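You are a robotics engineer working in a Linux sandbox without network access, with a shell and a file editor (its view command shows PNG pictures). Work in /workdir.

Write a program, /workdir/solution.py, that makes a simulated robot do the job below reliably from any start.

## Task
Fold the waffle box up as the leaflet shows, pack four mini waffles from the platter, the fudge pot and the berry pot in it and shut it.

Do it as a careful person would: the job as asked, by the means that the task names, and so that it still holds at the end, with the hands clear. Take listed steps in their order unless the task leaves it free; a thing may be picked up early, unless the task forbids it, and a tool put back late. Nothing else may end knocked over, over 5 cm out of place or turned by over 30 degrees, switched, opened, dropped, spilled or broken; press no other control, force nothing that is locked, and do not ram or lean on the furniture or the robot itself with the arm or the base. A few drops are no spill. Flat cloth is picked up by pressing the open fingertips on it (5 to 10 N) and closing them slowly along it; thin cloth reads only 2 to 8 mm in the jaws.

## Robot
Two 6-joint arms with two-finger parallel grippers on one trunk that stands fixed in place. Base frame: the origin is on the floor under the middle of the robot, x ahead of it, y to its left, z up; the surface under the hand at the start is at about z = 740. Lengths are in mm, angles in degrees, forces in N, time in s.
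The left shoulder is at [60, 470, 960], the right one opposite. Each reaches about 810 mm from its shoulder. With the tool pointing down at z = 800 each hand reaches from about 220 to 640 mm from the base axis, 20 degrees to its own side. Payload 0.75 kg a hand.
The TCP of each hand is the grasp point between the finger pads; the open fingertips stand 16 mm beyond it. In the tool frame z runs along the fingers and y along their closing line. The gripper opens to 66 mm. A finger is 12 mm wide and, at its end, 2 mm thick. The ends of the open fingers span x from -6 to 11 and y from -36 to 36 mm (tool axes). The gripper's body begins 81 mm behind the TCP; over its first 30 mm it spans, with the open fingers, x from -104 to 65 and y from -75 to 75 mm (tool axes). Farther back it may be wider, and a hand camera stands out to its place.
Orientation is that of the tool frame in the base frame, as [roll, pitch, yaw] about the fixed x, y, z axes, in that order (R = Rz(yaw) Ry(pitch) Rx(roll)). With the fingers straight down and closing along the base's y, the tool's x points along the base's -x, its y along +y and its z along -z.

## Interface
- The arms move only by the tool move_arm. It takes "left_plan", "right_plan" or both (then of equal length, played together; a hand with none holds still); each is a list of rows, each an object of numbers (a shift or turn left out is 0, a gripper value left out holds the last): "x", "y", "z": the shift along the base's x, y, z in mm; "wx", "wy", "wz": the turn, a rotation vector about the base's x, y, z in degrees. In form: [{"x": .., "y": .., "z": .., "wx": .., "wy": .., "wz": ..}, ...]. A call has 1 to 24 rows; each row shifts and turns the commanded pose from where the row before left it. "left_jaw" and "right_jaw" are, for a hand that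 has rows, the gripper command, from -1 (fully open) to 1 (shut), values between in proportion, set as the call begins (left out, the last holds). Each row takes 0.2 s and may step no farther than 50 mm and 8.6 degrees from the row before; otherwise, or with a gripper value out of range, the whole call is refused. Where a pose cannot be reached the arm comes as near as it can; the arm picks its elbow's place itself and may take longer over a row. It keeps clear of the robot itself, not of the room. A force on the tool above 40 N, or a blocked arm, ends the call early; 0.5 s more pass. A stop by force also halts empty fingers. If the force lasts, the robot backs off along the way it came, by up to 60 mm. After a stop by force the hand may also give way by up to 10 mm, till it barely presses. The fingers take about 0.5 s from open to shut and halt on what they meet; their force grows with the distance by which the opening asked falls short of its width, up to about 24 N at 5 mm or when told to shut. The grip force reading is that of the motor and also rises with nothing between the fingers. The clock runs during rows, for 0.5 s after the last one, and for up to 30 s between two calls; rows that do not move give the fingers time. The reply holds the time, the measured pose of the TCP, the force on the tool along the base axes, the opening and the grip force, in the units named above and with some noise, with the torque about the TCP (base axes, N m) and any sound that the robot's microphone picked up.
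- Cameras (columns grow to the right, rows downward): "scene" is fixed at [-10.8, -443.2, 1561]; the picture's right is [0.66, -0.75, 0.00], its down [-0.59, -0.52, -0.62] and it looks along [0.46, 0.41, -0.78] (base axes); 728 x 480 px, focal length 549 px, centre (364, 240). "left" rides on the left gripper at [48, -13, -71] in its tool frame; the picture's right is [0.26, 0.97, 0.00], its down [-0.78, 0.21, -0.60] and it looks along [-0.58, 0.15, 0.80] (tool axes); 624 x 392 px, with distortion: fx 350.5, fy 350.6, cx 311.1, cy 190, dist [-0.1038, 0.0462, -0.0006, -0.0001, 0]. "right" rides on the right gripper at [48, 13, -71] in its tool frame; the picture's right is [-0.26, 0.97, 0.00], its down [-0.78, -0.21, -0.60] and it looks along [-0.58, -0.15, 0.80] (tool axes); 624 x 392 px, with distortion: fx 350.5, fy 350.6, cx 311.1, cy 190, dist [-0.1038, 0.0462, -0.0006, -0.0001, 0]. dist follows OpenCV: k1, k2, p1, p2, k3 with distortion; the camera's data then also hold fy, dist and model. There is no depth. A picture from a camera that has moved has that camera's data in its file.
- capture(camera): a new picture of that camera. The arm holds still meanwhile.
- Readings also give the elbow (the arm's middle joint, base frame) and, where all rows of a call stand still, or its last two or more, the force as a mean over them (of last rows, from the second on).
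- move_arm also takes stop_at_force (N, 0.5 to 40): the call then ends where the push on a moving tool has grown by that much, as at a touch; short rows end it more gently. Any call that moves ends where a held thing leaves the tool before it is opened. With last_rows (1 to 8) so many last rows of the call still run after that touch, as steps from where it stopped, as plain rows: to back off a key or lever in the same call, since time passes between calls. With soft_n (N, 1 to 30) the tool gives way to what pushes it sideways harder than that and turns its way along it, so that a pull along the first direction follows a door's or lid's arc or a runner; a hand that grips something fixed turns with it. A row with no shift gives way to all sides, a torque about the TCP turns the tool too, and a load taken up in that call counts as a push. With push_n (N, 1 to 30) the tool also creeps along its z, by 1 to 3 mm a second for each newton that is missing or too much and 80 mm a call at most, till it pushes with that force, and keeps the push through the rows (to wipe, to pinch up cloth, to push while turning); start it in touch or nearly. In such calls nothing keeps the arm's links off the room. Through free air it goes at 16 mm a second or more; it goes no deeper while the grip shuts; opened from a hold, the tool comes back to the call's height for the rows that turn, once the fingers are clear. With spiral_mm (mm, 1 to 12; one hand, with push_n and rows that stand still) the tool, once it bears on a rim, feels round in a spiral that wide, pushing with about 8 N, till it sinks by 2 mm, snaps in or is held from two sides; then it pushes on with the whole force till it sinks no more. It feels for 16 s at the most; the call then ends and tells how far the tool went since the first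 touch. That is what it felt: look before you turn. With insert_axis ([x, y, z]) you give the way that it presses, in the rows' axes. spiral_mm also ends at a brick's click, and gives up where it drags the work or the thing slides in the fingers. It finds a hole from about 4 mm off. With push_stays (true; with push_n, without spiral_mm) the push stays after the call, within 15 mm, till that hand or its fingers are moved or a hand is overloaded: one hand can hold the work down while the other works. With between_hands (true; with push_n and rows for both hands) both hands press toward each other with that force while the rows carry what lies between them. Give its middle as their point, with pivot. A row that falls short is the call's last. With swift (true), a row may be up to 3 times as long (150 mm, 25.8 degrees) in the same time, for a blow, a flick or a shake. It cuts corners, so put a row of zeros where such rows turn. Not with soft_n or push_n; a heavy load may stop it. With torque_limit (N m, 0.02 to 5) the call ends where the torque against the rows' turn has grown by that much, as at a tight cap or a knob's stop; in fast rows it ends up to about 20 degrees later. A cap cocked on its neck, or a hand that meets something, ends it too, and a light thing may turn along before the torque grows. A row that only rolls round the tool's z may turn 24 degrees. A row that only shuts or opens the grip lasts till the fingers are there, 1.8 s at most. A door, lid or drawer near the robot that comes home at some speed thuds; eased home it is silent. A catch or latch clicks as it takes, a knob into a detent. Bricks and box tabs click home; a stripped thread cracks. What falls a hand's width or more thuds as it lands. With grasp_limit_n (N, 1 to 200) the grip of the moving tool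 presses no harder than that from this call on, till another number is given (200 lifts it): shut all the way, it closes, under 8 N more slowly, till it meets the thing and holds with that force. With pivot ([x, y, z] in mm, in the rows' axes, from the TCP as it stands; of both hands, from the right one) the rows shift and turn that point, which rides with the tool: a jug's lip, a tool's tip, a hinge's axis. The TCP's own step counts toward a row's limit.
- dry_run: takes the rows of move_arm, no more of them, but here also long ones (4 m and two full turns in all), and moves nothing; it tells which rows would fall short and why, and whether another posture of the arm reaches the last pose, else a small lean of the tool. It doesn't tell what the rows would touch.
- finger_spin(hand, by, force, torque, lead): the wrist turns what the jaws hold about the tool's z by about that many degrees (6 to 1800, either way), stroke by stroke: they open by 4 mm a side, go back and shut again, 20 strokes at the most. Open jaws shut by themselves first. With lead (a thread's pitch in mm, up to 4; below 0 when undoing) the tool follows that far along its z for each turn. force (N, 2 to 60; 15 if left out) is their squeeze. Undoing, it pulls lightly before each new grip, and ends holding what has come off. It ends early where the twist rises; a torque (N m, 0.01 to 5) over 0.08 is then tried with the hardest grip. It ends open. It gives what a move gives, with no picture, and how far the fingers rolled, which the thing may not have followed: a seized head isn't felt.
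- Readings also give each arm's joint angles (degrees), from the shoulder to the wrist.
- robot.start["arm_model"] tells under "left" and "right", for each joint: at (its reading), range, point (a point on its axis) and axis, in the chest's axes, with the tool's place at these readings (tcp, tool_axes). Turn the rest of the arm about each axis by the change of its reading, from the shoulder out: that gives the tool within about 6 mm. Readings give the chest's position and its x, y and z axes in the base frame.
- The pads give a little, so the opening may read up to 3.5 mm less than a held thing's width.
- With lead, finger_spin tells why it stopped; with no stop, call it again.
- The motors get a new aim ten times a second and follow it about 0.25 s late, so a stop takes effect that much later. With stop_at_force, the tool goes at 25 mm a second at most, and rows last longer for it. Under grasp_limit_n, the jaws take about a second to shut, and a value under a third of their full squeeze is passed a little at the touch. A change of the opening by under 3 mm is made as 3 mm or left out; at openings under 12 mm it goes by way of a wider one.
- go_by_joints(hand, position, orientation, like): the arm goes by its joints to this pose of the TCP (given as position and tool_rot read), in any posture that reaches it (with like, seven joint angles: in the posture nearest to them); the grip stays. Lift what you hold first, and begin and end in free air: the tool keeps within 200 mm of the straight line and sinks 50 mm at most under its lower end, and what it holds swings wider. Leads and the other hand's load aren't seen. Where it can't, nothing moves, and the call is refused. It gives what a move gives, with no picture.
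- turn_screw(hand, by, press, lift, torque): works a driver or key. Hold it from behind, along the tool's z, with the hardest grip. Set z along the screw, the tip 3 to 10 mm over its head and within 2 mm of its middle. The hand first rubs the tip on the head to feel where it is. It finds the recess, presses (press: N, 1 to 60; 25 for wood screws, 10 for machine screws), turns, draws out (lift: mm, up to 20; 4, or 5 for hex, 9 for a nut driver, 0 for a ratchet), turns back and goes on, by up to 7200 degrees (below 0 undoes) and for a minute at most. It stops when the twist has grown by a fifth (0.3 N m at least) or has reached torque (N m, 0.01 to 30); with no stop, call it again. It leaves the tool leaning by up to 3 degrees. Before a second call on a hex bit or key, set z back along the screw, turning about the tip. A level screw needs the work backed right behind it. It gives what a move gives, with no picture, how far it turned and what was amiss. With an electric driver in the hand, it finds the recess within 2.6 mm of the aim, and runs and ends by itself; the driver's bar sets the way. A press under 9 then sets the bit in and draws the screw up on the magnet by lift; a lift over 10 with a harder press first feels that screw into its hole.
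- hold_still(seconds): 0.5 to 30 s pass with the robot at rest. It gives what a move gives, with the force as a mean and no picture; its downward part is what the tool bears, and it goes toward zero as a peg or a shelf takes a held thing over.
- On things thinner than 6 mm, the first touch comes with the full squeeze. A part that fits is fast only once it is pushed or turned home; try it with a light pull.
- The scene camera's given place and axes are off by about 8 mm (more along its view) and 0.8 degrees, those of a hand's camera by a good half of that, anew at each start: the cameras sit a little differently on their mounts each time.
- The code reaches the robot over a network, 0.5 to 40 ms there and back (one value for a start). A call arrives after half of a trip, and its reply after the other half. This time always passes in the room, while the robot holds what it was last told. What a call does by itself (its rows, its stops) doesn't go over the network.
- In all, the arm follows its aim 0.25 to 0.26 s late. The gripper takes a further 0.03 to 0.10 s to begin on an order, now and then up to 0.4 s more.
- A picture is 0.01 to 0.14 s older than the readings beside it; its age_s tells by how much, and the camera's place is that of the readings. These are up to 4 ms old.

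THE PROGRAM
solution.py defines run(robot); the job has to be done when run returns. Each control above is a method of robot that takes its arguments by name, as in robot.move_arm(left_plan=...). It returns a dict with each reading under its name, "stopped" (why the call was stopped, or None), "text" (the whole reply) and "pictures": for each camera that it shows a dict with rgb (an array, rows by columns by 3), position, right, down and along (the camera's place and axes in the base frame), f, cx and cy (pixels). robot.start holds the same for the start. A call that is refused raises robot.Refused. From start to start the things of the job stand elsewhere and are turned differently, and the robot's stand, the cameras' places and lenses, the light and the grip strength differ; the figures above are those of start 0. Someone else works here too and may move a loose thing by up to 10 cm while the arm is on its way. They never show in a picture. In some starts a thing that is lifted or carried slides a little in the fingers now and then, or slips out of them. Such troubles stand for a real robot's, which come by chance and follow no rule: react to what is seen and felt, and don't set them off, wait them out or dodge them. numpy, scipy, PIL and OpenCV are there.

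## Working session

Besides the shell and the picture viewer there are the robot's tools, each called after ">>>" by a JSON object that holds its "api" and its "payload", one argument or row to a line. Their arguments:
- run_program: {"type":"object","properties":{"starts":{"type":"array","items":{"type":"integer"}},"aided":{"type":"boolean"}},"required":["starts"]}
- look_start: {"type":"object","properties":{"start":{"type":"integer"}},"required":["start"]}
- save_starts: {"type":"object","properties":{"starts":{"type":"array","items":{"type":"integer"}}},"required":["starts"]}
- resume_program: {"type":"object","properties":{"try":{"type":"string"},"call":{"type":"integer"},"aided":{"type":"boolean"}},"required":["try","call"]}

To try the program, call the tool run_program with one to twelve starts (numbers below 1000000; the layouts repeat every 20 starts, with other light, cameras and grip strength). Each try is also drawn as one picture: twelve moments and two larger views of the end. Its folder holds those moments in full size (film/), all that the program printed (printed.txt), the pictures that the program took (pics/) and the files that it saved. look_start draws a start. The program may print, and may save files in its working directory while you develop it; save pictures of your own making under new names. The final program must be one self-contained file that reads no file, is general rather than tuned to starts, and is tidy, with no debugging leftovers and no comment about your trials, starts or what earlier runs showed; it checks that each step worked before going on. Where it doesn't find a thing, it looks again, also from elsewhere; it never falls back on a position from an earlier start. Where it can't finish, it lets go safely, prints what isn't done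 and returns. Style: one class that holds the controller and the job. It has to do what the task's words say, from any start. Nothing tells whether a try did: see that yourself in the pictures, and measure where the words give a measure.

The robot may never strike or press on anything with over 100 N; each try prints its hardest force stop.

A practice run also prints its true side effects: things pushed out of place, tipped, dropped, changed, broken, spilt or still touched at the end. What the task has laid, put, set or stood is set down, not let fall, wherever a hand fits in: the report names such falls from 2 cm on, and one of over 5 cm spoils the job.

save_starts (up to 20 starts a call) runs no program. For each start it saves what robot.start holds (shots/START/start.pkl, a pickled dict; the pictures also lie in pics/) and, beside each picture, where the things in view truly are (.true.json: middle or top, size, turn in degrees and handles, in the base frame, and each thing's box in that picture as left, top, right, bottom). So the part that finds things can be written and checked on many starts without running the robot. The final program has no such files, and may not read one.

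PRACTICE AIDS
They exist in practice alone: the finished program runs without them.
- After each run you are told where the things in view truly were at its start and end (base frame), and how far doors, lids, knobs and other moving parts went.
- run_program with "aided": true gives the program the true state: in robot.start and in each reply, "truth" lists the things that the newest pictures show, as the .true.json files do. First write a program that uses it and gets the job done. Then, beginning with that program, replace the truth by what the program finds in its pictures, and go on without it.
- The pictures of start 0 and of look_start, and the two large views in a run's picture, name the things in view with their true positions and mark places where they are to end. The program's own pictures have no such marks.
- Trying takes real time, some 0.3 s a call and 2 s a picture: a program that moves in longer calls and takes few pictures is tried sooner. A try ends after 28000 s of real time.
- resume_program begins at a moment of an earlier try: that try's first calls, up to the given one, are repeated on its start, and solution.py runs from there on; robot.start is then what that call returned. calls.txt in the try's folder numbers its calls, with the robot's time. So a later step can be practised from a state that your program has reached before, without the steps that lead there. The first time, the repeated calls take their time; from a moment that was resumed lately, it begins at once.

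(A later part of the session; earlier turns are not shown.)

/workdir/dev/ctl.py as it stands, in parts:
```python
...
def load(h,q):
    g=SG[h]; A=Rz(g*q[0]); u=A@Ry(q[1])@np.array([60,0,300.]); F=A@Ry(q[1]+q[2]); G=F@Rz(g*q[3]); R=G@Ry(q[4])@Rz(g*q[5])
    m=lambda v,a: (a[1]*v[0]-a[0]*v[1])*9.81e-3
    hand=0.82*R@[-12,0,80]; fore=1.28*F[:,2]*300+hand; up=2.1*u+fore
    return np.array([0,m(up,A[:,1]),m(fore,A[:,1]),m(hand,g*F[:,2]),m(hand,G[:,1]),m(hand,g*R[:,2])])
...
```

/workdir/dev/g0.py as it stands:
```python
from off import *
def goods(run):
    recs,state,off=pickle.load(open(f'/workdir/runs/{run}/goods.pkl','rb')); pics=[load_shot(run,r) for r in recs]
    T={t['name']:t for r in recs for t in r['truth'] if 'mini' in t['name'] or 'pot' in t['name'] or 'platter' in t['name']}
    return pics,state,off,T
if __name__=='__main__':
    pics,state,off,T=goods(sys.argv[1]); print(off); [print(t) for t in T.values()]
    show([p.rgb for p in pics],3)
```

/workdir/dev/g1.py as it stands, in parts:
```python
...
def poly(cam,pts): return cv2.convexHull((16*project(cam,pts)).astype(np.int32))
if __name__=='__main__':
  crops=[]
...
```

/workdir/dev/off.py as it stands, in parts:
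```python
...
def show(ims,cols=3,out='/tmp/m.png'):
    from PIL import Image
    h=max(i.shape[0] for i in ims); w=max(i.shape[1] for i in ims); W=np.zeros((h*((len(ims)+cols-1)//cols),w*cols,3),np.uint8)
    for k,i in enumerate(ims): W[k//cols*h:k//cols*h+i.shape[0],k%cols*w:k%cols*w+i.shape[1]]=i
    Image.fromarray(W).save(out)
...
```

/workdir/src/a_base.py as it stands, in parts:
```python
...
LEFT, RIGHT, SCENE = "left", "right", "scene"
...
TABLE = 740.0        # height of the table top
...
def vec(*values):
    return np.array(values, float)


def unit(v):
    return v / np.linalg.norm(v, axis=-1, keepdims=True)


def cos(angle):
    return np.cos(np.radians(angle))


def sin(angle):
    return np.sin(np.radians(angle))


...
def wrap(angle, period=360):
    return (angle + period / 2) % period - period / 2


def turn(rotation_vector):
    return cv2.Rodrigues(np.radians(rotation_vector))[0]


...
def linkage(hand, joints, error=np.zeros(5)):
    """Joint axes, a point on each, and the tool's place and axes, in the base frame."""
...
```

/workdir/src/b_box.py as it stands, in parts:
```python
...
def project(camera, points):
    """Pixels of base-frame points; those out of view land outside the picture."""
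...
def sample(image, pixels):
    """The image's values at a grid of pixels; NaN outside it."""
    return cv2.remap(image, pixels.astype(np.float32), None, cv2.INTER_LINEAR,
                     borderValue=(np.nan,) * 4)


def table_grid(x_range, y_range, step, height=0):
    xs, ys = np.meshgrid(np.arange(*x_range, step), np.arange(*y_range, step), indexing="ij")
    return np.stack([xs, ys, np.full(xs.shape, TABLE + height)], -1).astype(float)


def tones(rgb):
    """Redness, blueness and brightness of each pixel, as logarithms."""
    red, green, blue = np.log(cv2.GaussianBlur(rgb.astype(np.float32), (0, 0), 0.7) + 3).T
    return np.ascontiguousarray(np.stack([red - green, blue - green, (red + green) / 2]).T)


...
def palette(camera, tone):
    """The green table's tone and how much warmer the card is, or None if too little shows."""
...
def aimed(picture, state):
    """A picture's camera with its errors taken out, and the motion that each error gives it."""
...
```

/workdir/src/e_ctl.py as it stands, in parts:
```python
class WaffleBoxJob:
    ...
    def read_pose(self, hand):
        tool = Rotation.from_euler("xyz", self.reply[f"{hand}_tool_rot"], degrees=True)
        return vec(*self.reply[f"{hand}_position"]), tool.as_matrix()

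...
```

View /tmp/m.png

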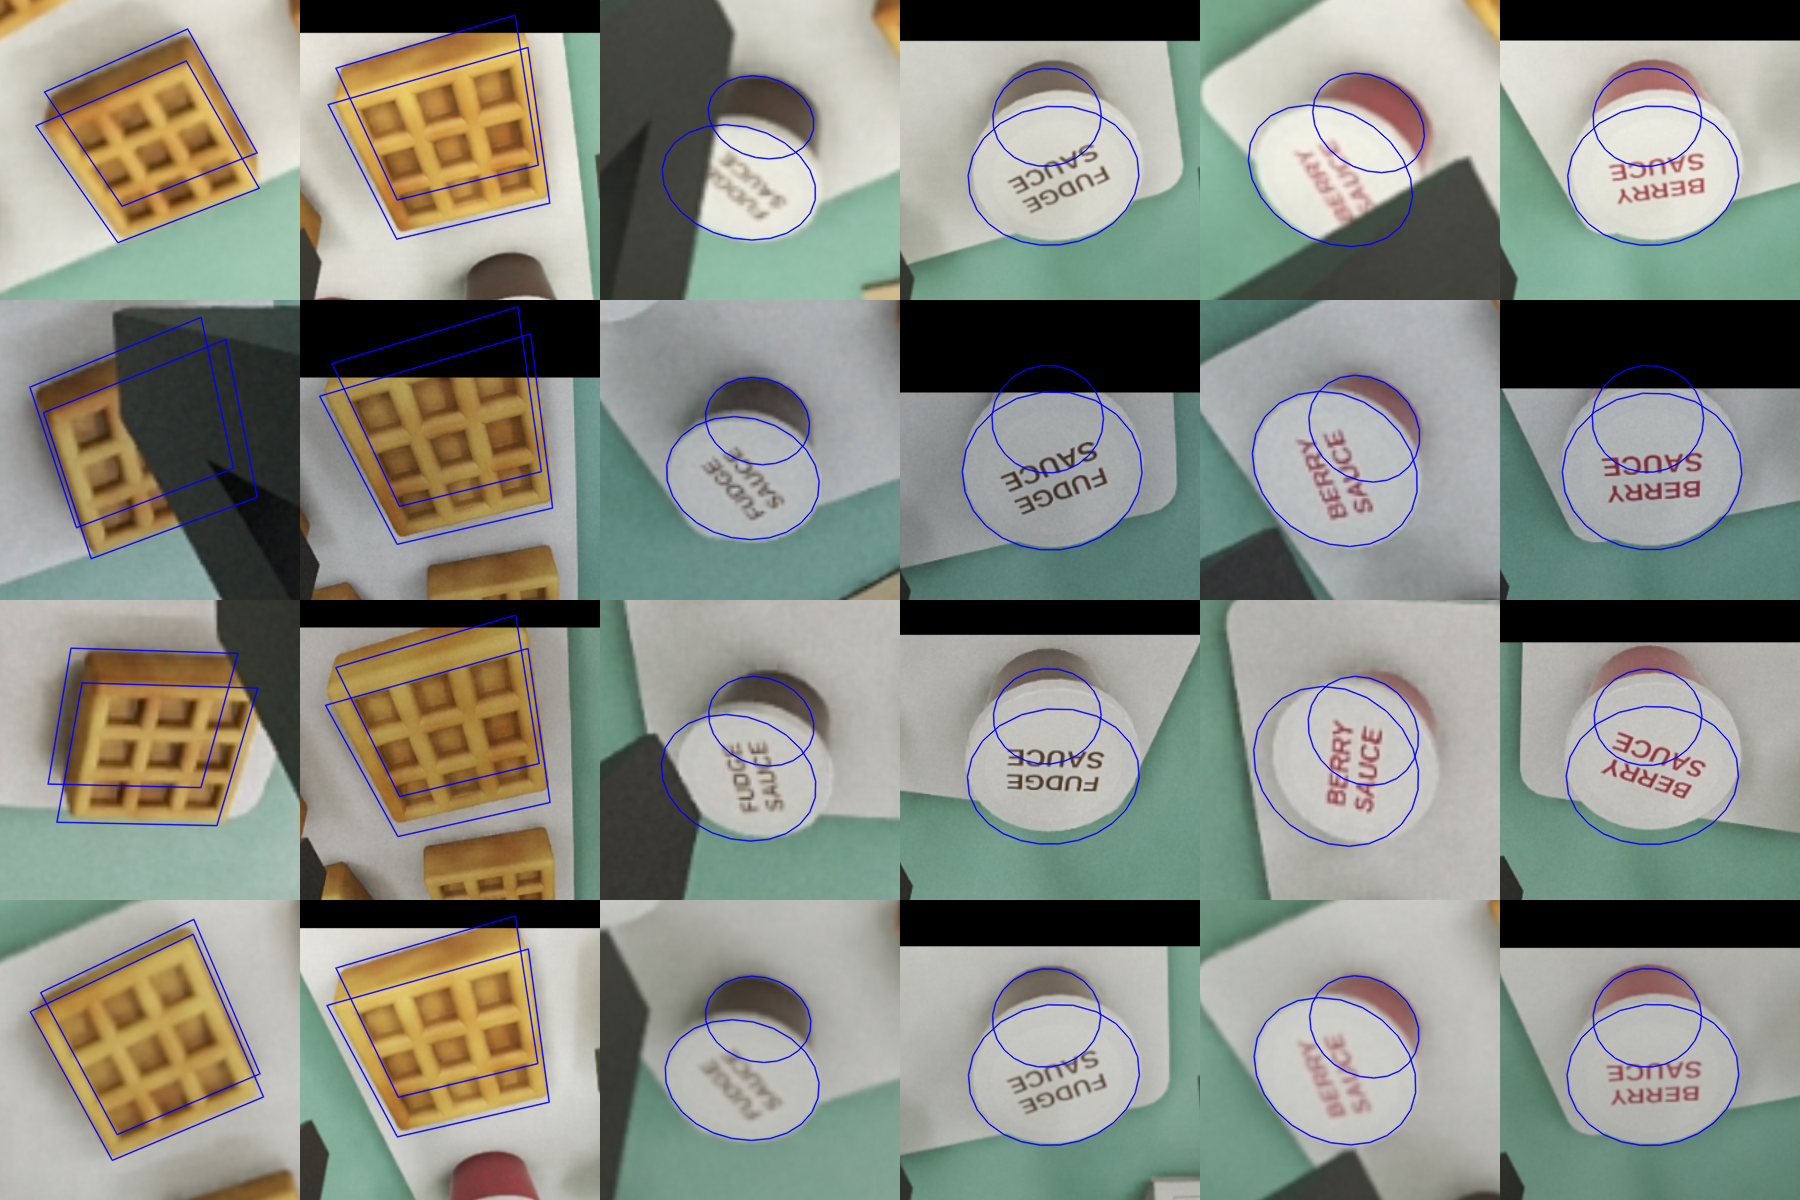

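```bash
cd /workdir && cat > src/c_goods.py <<'EOF'
# ------------------------------------------------------------------------------ the goods

LOW, ON_PLATTER = 1.5, 8.0        # heights that a thing stands at: table or box, and platter


def solid(corners, *levels):
    """The corners of a prism or a cone, from the height and the radius of its two ends."""
    angles = (np.arange(corners) + 0.5) * 360 / corners
    return np.array([(r * cos(a), r * sin(a), z) for z, r in levels for a in angles])


def looks_baked(red, blue, bright):
    return (-0.72 - blue) / 0.15


def looks_like_sauce(red, blue, bright):
    return np.minimum((red - blue - 0.66) / 0.12, (blue + 0.28) / 0.08)


def looks_white(red, blue, bright):
    return np.minimum(np.minimum(red - 0.3, blue + 0.05), 0.75 - red + blue) / 0.1


# A kind's `spot` is where its telling colour shows: this far toward the camera, and this large.
WAFFLE = SimpleNamespace(
    name="waffle", width=52, height=20, hold=11, yaws=(0, 30, 60), spot=(0, 14),
    parts=[(solid(4, (0.5, 36), (19.5, 36)), looks_baked)])
POT = SimpleNamespace(
    name="pot", width=46, height=32, hold=17, yaws=(0,), spot=(17, 4),
    parts=[(solid(16, (0, 17.5), (28.5, 21.5)), looks_like_sauce),
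           (solid(16, (28.5, 23.2), (32, 23.2)), looks_white)])


def likeness(kind, camera):
    """For each part of a kind, how much each pixel looks like it: -1 to 1, and 0 if hidden."""
    tone = np.moveaxis(camera.tone, -1, 0)
    return camera, [np.nan_to_num(test(*tone).clip(-1, 1)) for _, test in kind.parts]


def overlap(kind, frame, height, views):
    """For each part of a thing that stands here: the likeness summed over it, and its area."""
    sums = np.zeros((2, len(kind.parts)))
    for camera, images in views:
        drawn = np.zeros(images[0].shape, np.uint8)
        for index, (corners, _) in enumerate(kind.parts, 1):
            points = vec(*frame[:2], TABLE + height) + corners @ turn(frame[2] * Z).T
            outline = cv2.convexHull(np.int32(16 * project(camera, points)))
            cv2.fillConvexPoly(drawn, outline, index, cv2.LINE_8, 4)
        pixel = np.linalg.norm(points[0] - camera.eye) / camera.focal[0]
        for index, image in enumerate(images):
            values = image[drawn == index + 1]
            sums[:, index] += pixel ** 2 * vec(values.sum(), np.abs(values).sum())
    return sums


def fit_thing(kind, place, height, views):
    """The thing near `place` that explains the views best; None if they do not show one."""
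    def score(frame):
        return overlap(kind, frame, height, views)[0].sum()

    frame = max((vec(*place[:2], yaw) for yaw in kind.yaws), key=score)
    best, moves = score(frame), [X, -X, Y, -Y] + [2 * Z, -2 * Z] * (kind is WAFFLE)
    for step in (4, 4, 4, 4, 2, 2, 2, 1, 1, 1, 0.5, 0.5):
        for move in moves:
            if (trial := score(frame + step * move)) > best:
                best, frame = trial, frame + step * move
    like, area = overlap(kind, frame, height, views)
    if area.sum() < 0.4 * kind.width ** 2 or area[0] < 60 or (like < 0.45 * area).any():
        return None
    return SimpleNamespace(kind=kind, frame=frame, height=height, score=best)


def find_things(kind, camera, height):
    """All things of a kind that a picture shows on the table."""
    view, grid = likeness(kind, camera), table_grid((240, 700), (-600, 300), 3, height + 8)
    ahead, size = kind.spot
    spots = grid + ahead * unit((camera.eye - grid) * (X + Y))
    heat = np.nan_to_num(sample(view[1][0], project(camera, spots)))
    heat, things = cv2.GaussianBlur(heat, (0, 0), size / 3), []
    for _ in range(10):
        peak = grid[np.unravel_index(heat.argmax(), heat.shape)]
        if heat.max() < 0.1:
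            break
        heat[np.linalg.norm(grid - peak, axis=-1) < 35] = -1
        things = merged(things, [fit_thing(kind, peak, height, [view])])
    return things


def apart(first, second):
    return np.hypot(*(first[:2] - second[:2]))


def merged(things, more):
    """The things with those of `more` that stand elsewhere."""
    for thing in filter(None, more):
        if all(apart(thing.frame, other.frame) > 32 for other in things):
            things = things + [thing]
    return things


EOF
cd dev && cat > g2.py <<'EOF'
from g1 import *
for run in ('093_start0','093_start7','093_start13','093_start26'):
    pics,state,off,T=goods(run); th=things(pics); print(run)
    def err(g):
        t=min(th,key=lambda t:apart(g.frame,t['centre'][:2]+off)); d=g.frame[:2]-t['centre'][:2]-off
        return '%s(%.1f %.1f%s)'%(t['name'][0],*d,' %.0f'%wrap(g.frame[2]-t['yaw'],90) if g.kind is WAFFLE else '')
    for i in (0,1,2,3,10):
        t0=time.process_time(); cam=aimed(pics[i],state); G=[g for k in (WAFFLE,POT) for g in find_things(k,cam,8)]
        print(' ',i,'%.1fs'%(time.process_time()-t0),*map(err,G))
    s=''
    for p in pics[4:10]:
        cam=aimed(p,state); a=linkage(RIGHT,p.joints); t=min(th,key=lambda t:apart(a.tcp+a.tool@[0,0,61],t['centre'][:2]+off)); k=POT if 'pot' in t['name'] else WAFFLE
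        out=[]
        for views in ([likeness(k,cam)],[likeness(k,cam),likeness(k,aimed(pics[1],state))]):
            g=[fit_thing(k,t['centre'][:2]+off+[4,-5],h,views) for h in (8,0,16)]; out+=[g[0] and err(g[0]),[x and round(x.score) for x in g]]
        print('   ',*out)
EOF
python3 g2.py
```

```text
093_start0
  0 0.3s m(1.6 0.2 0) m(1.6 0.2 -1) m(0.6 0.7 -2) m(1.1 0.7 -1) b(-1.4 0.7) f(-1.9 0.7)
  1 0.6s m(-0.9 2.2 1) m(1.1 0.7 0) m(-0.9 0.7 -2) m(0.1 3.2 0) b(-1.9 1.2)
  2 0.5s m(0.1 2.2 1) m(-0.9 0.2 2) m(0.1 3.2 -1) m(-0.9 1.2 2) f(-1.4 -0.3) b(-1.4 0.7)
  3 0.4s m(-1.4 0.2 0) m(0.1 0.7 1) m(-0.9 0.2 4) m(0.1 1.2 0) b(-1.9 0.7)
  10 0.5s m(1.6 0.7 2) m(2.6 1.2 1)
    m(-0.5 1.0 -1) [3926, 4289, 3096] m(0.0 1.0 -1) [6622, 7068, 5479]
    m(-0.5 1.0 0) [3899, 4263, 3075] m(0.0 1.0 -1) [7195, 7602, 5974]
    m(0.0 1.0 -1) [3879, 4273, 3053] m(-0.5 1.5 1) [6505, 7200, 5392]
    m(0.0 2.0 -1) [3927, 4278, 3098] m(0.0 2.0 -1) [6192, 6277, 5039]
    f(-2.0 1.5) [2073, 2084, 1833] f(-2.0 0.0) [3671, 3676, None]
    b(-2.0 1.5) [1895, 1856, 1681] b(-2.0 1.5) [3750, 3696, 3313]
093_start7
  0 0.4s m(0.6 1.0 2) m(0.6 1.0 -2) m(-1.9 1.0 0) m(-2.4 1.5 -1) b(-0.9 0.5) f(-0.9 1.5)
  1 0.5s m(-0.4 0.5 -1) m(-2.4 -0.5 5) m(-2.4 2.5 1) b(-0.9 0.5)
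  2 0.5s m(0.1 2.0 -1) m(-0.4 0.5 1) m(-0.9 -1.0 0) m(-69.4 564.5)
  3 0.4s m(-1.4 0.5 -3) m(-1.4 0.5 -1) m(-1.4 1.5 -1) b(-0.4 1.0)
  10 0.5s m(4.1 0.0 -7) m(-1.4 -0.5 12) m(2.6 1.5 -5) m(2.1 3.5 -2)
    m(-2.5 0.5 0) [3477, 3734, 2827] m(-2.0 0.5 1) [6356, 6305, 5016]
    m(-2.0 0.5 0) [3621, 3859, 2963] m(-2.0 0.5 0) [3701, 3745, 2999]
    m(-2.0 0.0 -1) [3477, 3741, 2843] m(-1.0 0.5 -2) [6665, 7017, 5493]
    m(-2.0 0.5 -1) [3420, 3698, 2787] m(-2.0 1.0 0) [4944, 4924, 4034]
    None [None, None, None] None [None, None, None]
    None [None, None, None] b(-1.5 0.0) [3366, 3315, 3223]
093_start13
  0 0.3s m(-3.6 0.0 -2) m(-4.1 0.0 1) m(-5.1 2.0 -1) m(-3.6 2.0 0) f(-7.1 0.5) b(-6.6 0.5)
  1 0.3s m(-4.6 1.0 -1) m(-5.1 1.0 -2) m(-6.1 0.0 -1) b(-6.1 0.5)
  2 0.5s m(-3.1 1.0 -1) m(-4.1 1.0 1) m(-5.1 1.0 1) m(-4.6 2.5 0)
  3 0.3s m(-4.1 1.0 -2) m(-4.1 1.0 -1) m(-4.1 1.5 1) m(-4.1 2.0 -1) b(-5.6 1.5)
  10 0.6s m(-4.1 2.0 13) m(-5.1 0.0 -10) m(-3.1 1.0 15) m(-2.6 2.0 16) b(-3.6 1.0)
    m(-3.0 2.0 -1) [3974, 4331, 3068] m(-3.0 2.0 -1) [3814, 4914, 2688]
    m(-3.5 1.0 -1) [3969, 4309, 3072] m(-3.5 1.0 0) [5933, 6005, 3759]
    m(-4.0 2.5 0) [4015, 4358, 3106] m(-4.0 2.0 -2) [6517, 6668, 5132]
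    m(-4.5 1.0 -1) [3919, 4303, 3034] m(-4.5 1.0 -1) [7159, 7482, 5759]
    f(-5.5 0.0) [2009, 2015, 1641] f(-6.0 -1.0) [3624, 3700, None]
    b(-6.0 1.0) [1897, 1852, None] b(-6.5 1.0) [3675, 3648, 3430]
093_start26
  0 0.4s m(-0.3 0.3 0) m(1.7 1.3 -2) m(1.7 -0.7 1) m(1.2 -0.2 -1) b(-0.8 0.3) f(-1.3 0.8)
  1 0.4s m(1.7 0.3 0) m(1.7 0.3 1) m(-2.3 1.3 1) m(-0.3 -2.2 1) b(-1.3 0.8)
  2 0.5s m(0.2 1.3 0) m(1.7 -1.7 2) m(1.7 1.3 -1) m(0.7 0.8 3) f(-0.3 0.3)
  3 0.4s m(0.2 0.3 -1) m(0.7 -0.2 0) m(0.7 -0.7 0) m(0.2 0.3 2) b(-0.3 0.3)
  10 0.6s m(2.7 -1.7 7) m(5.2 -1.7 0) m(-0.3 2.3 2) m(1.7 1.8 8) b(2.2 1.3)
    m(0.5 0.5 0) [3847, 4276, 2984] m(0.5 0.5 1) [6781, 7447, 5556]
    m(0.0 0.5 1) [3855, 4272, 3000] m(0.0 -0.5 0) [5554, 5909, 4414]
    m(0.5 -0.0 1) [3912, 4302, 3023] m(0.0 0.5 1) [6135, 6344, 5120]
    m(1.5 -0.0 0) [3834, 4281, 3004] m(1.0 1.0 1) [7597, 7669, 6176]
    f(-0.5 0.5) [2058, 2098, None] None [None, None, None]
    b(-0.5 -0.0) [1920, 1896, 1698] b(-0.5 -0.0) [3738, 3723, 3417]
```

```bash
cd /workdir/dev && ls ../runs/076_start3/pics/*.png ../runs/077_start3/pics/*.png | tr '\n' ' ' | sed 's#../runs/##g; s#_start3/pics##g'; cat > g3.py <<'EOF'
from g1 import *
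def ld(f):
    raw=json.load(open(f.replace('.png','.json'))); raw['rgb']=np.array(Image.open(f).convert('RGB'))
    name=f.split('_')[-1][:-4]
    p=SimpleNamespace(name=name,eye=vec(*raw['position']),axes=np.column_stack([raw[k] for k in ('right','down','along')]),focal=vec(raw['f'],raw.get('fy',raw['f'])),centre=vec(raw['cx'],raw['cy']),distortion=vec(*raw.get('dist',(0,)*5)),rgb=raw['rgb'])
    t=tones(p.rgb); g=palette(p,t) or (vec(-.17,-.07,5.1),.44); p.tone=((t-g[0])/vec(g[1],g[1],1)).astype(np.float32); p.warm=g[1]; return p
def vis(p):
    t=np.moveaxis(p.tone,-1,0); return np.uint8(np.dstack([np.nan_to_num(f(*t)).clip(0,1) for f in (looks_like_sauce,looks_baked,looks_white)])*255)
if __name__=='__main__':
    ims=[]
    for f in sys.argv[1:]:
        p=ld('/workdir/runs/'+f); print(f,p.warm); ims+=[p.rgb,vis(p),cv2.applyColorMap(np.uint8((-p.tone[...,1]*170).clip(0,255)),cv2.COLORMAP_JET)[...,::-1]]
    show(ims,3)
EOF
```

```text
076/666_scene.png 076/672_left.png 076/673_right.png 076/674_scene.png 076/689_right.png 076/702_right.png 076/715_right.png 076/729_right.png 076/745_right.png 076/759_right.png 076/771_right.png 076/782_right.png 076/798_right.png 076/812_right.png 076/827_right.png 076/837_right.png 076/839_left.png 076/840_right.png 076/841_scene.png 077/843_scene.png 077/879_left.png 077/880_right.png 077/881_scene.png 077/883_left.png 077/884_right.png 077/885_scene.png 077/887_left.png 077/888_right.png 077/889_scene.png 077/891_left.png 077/892_right.png 077/893_scene.png 077/895_left.png 077/896_right.png 077/897_scene.png 077/899_left.png 077/900_right.png 077/901_scene.png 077/903_left.png 077/904_right.png 077/905_scene.png 
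```

```bash
cd /workdir/dev && python3 g3.py 076_start3/pics/{715_right,798_right,827_right,840_right}.png
```

```text
076_start3/pics/715_right.png 0.48729559779167175
076_start3/pics/798_right.png 0.4628979563713074
076_start3/pics/827_right.png 0.456417478621006
076_start3/pics/840_right.png 0.44760311394929886
```

View /tmp/m.png

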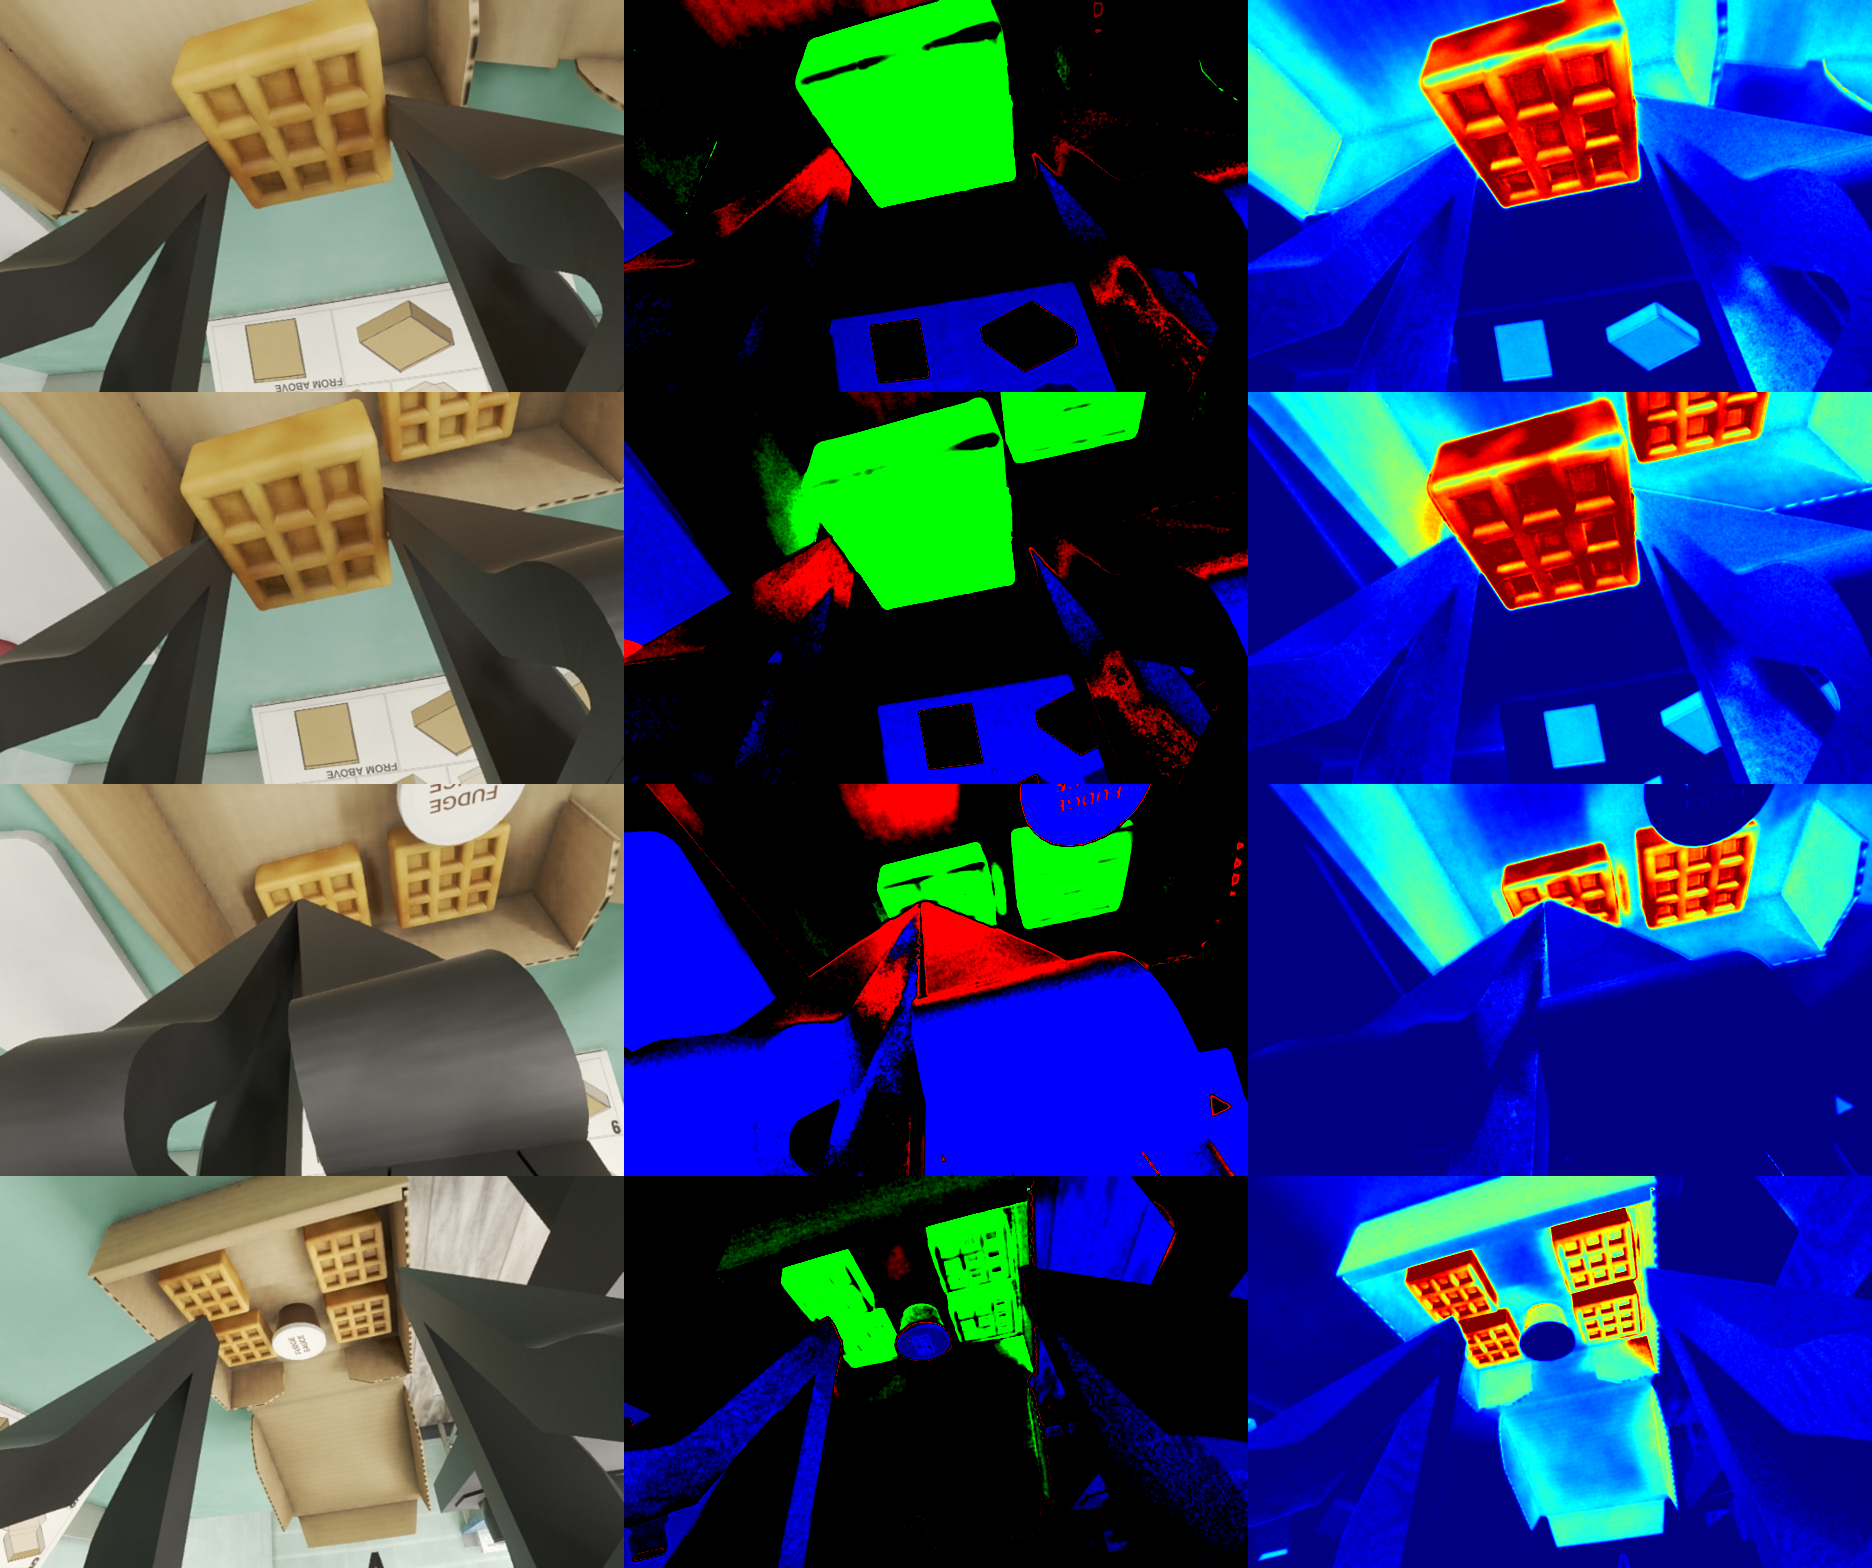

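```bash
cd /workdir && python3 - <<'EOF'
p='src/c_goods.py'; s=open(p).read()
a=s.index('def looks_baked'); b=s.index('# A kind')
s=s[:a]+'''def looks_baked(red, blue, bright):
    return np.minimum(red - blue + bright - 1.6, -0.45 - blue) / 0.2


def looks_like_sauce(red, blue, bright):
    brown = np.minimum(red - blue - 0.5 * bright - 0.7, blue + 0.3) / 0.1
    return np.maximum(brown, np.maximum(red + blue - 1.2, -1.15 - bright) / 0.2)


def looks_white(red, blue, bright):
    return np.min([red - 0.3, blue + 0.1, 0.8 - red + blue, bright + 0.6], 0) / 0.1


'''+s[b:]
a=s.index('def likeness'); b=s.index('def find_things')
s=s[:a]+'''def likeness(kind, camera):
    """For each part of a kind, how much each pixel looks like it: -1 to 1, and 0 if hidden."""
    tone = np.moveaxis(camera.tone, -1, 0)
    return [np.nan_to_num(test(*tone).clip(-1, 1)) for _, test in kind.parts]


def overlap(kind, frame, height, camera, images):
    """For each part of a thing that stands here: how many pixels confirm it and deny it."""
    drawn = np.zeros(images[0].shape, np.uint8)
    for index, (corners, _) in enumerate(kind.parts, 1):
        points = vec(*frame[:2], TABLE + height) + corners @ turn(frame[2] * Z).T
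        outline = cv2.convexHull(np.int32(16 * project(camera, points)))
        cv2.fillConvexPoly(drawn, outline, index, cv2.LINE_8, 4)
    values = [image[drawn == index] for index, image in enumerate(images, 1)]
    return np.array([(v.clip(0, 1).sum(), -v.clip(-1, 0).sum()) for v in values]).T


def fit_thing(kind, place, height, camera, images):
    """The thing near `place` that explains a picture best; None if it shows none there."""
    def score(frame):
        confirmed, denied = overlap(kind, frame, height, camera, images)
        return confirmed[0] - denied.sum()

    frame = max((vec(*place[:2], yaw) for yaw in kind.yaws), key=score)
    best, moves = score(frame), [X, -X, Y, -Y] + [2 * Z, -2 * Z] * (kind is WAFFLE)
    for step in (4, 4, 4, 4, 2, 2, 2, 1, 1, 1, 0.5, 0.5):
        for move in moves:
            if (trial := score(frame + step * move)) > best:
                best, frame = trial, frame + step * move
    pixel = np.linalg.norm(vec(*frame[:2], TABLE) - camera.eye) / camera.focal[0]
    confirmed, denied = overlap(kind, frame, height, camera, images) * pixel ** 2
    if confirmed.sum() < 0.35 * kind.width ** 2 or (confirmed < 50 + 2 * denied).any():
        return None
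    return SimpleNamespace(kind=kind, frame=frame, height=height, score=best,c=confirmed,d=denied)


'''+s[b:]
s=s.replace("view, grid = likeness(kind, camera)","images, grid = likeness(kind, camera)").replace("sample(view[1][0]","sample(images[0]").replace("fit_thing(kind, peak, height, [view])","fit_thing(kind, peak, height, camera, images)")
s=s.replace("(0, 17.5), (28.5, 21.5)","(0, 18.3), (28, 21.5)").replace("(28.5, 23.2), (32, 23.2)","(28, 23.2), (32, 23.2)")
open(p,'w').write(s)
p='dev/g2.py'; s=open(p).read()
a=s.index("        out=[]")
s=s[:a]+'''        g=[fit_thing(k,t['centre'][:2]+off+[4,-5],h,cam,likeness(k,cam)) for h in (8,0,16)]
        print('   ',g[0] and (err(g[0]),g[0].c.round(),g[0].d.round()),[x and round(x.score) for x in g])
'''
open(p,'w').write(s)
EOF
cd dev; python3 g2.py;  python3 g3.py 076_start3/pics/{798_right,827_right,840_right}.png 093_start7/pics/$(ls ../runs/093_start7/pics | grep right.png | tail -9 | head -1)
```

```text
093_start0
  0 0.2s m(0.6 0.7 -2) m(1.1 0.2 -1) m(0.6 0.7 0) m(0.6 0.7 0) b(-0.9 0.7) f(-0.9 0.7)
  1 0.4s m(0.1 2.2 -3) m(-0.9 1.2 2) m(-0.9 0.7 -2) m(-0.4 4.2 -1) f(-1.4 0.2) b(-1.9 1.2)
  2 0.4s m(0.1 2.2 -1) m(-0.9 0.2 2) m(0.1 2.2 1) m(-0.9 1.7 2) m(-142.4 464.7) f(0.1 0.2) b(-1.4 1.7)
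  3 0.4s m(0.1 1.2 -2) m(0.1 0.7 1) m(-0.4 0.2 2) m(0.1 1.2 0) b(-1.4 0.2)
  10 0.5s m(1.6 0.7 2) m(1.6 1.2 -1) m(-180.4 243.2) m(-174.9 288.2) m(-174.4 328.7) m(-174.9 369.2)
    ('m(-1.0 1.0 0)', array([3782.]), array([100.])) [17197, 16429, 15153]
    ('m(-1.0 1.0 0)', array([3760.]), array([116.])) [16880, 16221, 14824]
    ('m(-1.5 1.0 0)', array([3740.]), array([119.])) [16986, 16418, 14902]
    ('m(-1.0 2.0 1)', array([3779.]), array([92.])) [17250, 16364, 15206]
    ('f(-1.5 1.5)', array([ 292., 2349.]), array([63., 44.])) [811, 1009, None]
    ('b(-1.5 1.0)', array([ 326., 2213.]), array([ 30., 174.])) [534, 657, -408]
093_start7
  0 0.5s m(-0.4 1.0 0) m(0.6 2.0 0) m(-1.9 0.5 0) m(-1.9 1.0 0) b(-0.4 1.0) f(-0.4 1.5)
  1 0.4s m(-0.4 0.5 -1) m(-2.4 -0.5 4) m(-1.9 3.0 1) f(0.1 0.5)
  2 0.4s m(-0.4 2.0 0) m(-0.4 0.5 1) m(-1.4 -1.0 0)
  3 0.4s m(-1.4 0.5 -3) m(-1.4 0.5 0) m(-1.9 1.0 -1)
  10 0.5s m(0.6 1.5 -14) m(-1.4 2.5 10) m(-2.4 0.5 3) m(0.6 2.5 -2)
    ('m(-2.5 0.5 0)', array([3287.]), array([12.])) [18871, 17713, 17557]
    ('m(-1.5 0.5 1)', array([3394.]), array([13.])) [19025, 17777, 17928]
    ('m(-2.0 0.0 0)', array([3296.]), array([18.])) [18403, 17322, 17299]
    ('m(-2.5 0.5 0)', array([3256.]), array([15.])) [18094, 17096, 16892]
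    None [None, None, None]
    None [None, None, None]
093_start13
  0 0.3s m(-4.6 1.0 -2) m(-4.1 0.0 1) m(-5.1 2.0 -1) m(-3.6 2.0 -1) f(-6.1 0.0) b(-6.1 0.5)
  1 0.3s m(-5.1 1.0 -1) m(-5.1 2.0 0) m(-6.6 0.0 -1) m(-3.1 2.5 0) f(-5.6 -1.0) f(179.9 290.0)
  2 0.5s m(-3.1 1.5 -1) m(-4.1 1.0 -2) m(-6.1 0.0 2) m(-5.1 3.0 -1) f(-4.6 -0.5)
  3 0.3s m(-4.1 1.0 -2) m(-5.1 1.0 -2) m(-4.6 1.0 0) m(-4.6 2.0 -1)
  10 0.5s m(-3.6 -1.0 -1) m(-3.1 2.0 9) m(-5.1 0.0 -10) m(-2.6 2.0 16) b(170.9 -239.0)
    ('m(-3.5 2.0 0)', array([3771.]), array([125.])) [20009, 19239, 17450]
    ('m(-3.5 1.0 0)', array([3805.]), array([109.])) [19881, 18932, 17277]
    ('m(-5.0 3.0 0)', array([3777.]), array([111.])) [20742, 19711, 18012]
    ('m(-6.5 2.0 0)', array([3693.]), array([104.])) [20288, 19413, 18169]
    ('f(-5.0 0.0)', array([ 279., 2360.]), array([ 75., 106.])) [515, 851, None]
    ('b(-5.5 1.0)', array([ 275., 2352.]), array([ 39., 215.])) [111, 319, None]
093_start26
  0 0.4s m(-0.3 0.3 0) m(1.2 0.8 -1) m(0.7 -0.2 2) m(0.7 -0.2 1) b(-0.3 1.3) f(-0.8 1.8)
  1 0.3s m(0.7 1.8 1) m(1.2 0.3 -1) m(-2.3 1.3 3) m(-0.3 -2.2 1) f(-0.3 -0.7) b(-0.3 0.3)
  2 0.4s m(0.2 1.3 0) m(1.2 -1.7 1) m(1.7 1.3 -1) m(0.2 1.3 0) f(1.7 -0.7)
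  3 0.3s m(-0.3 0.3 1) m(0.2 0.3 1) m(-0.3 -0.2 2) m(0.2 0.3 1) b(-0.3 0.3)
  10 0.5s m(2.7 2.3 6) m(-0.3 2.3 2) m(5.2 -1.7 0) m(1.7 1.8 8)
    ('m(0.0 1.0 1)', array([3734.]), array([150.])) [18387, 17957, 15903]
    ('m(-0.5 -0.0 1)', array([3735.]), array([147.])) [17674, 17283, 15425]
    ('m(0.0 -0.0 2)', array([3763.]), array([119.])) [17788, 17186, 15585]
    ('m(0.5 0.5 2)', array([3724.]), array([150.])) [17249, 16970, 15135]
    None [None, 701, None]
    ('b(-0.5 -0.0)', array([ 298., 2275.]), array([ 55., 148.])) [432, 617, -520]
076_start3/pics/798_right.png 0.4628979563713074
076_start3/pics/827_right.png 0.456417478621006
076_start3/pics/840_right.png 0.44760311394929886
093_start7/pics/048_right.png 0.49188297986984253
```

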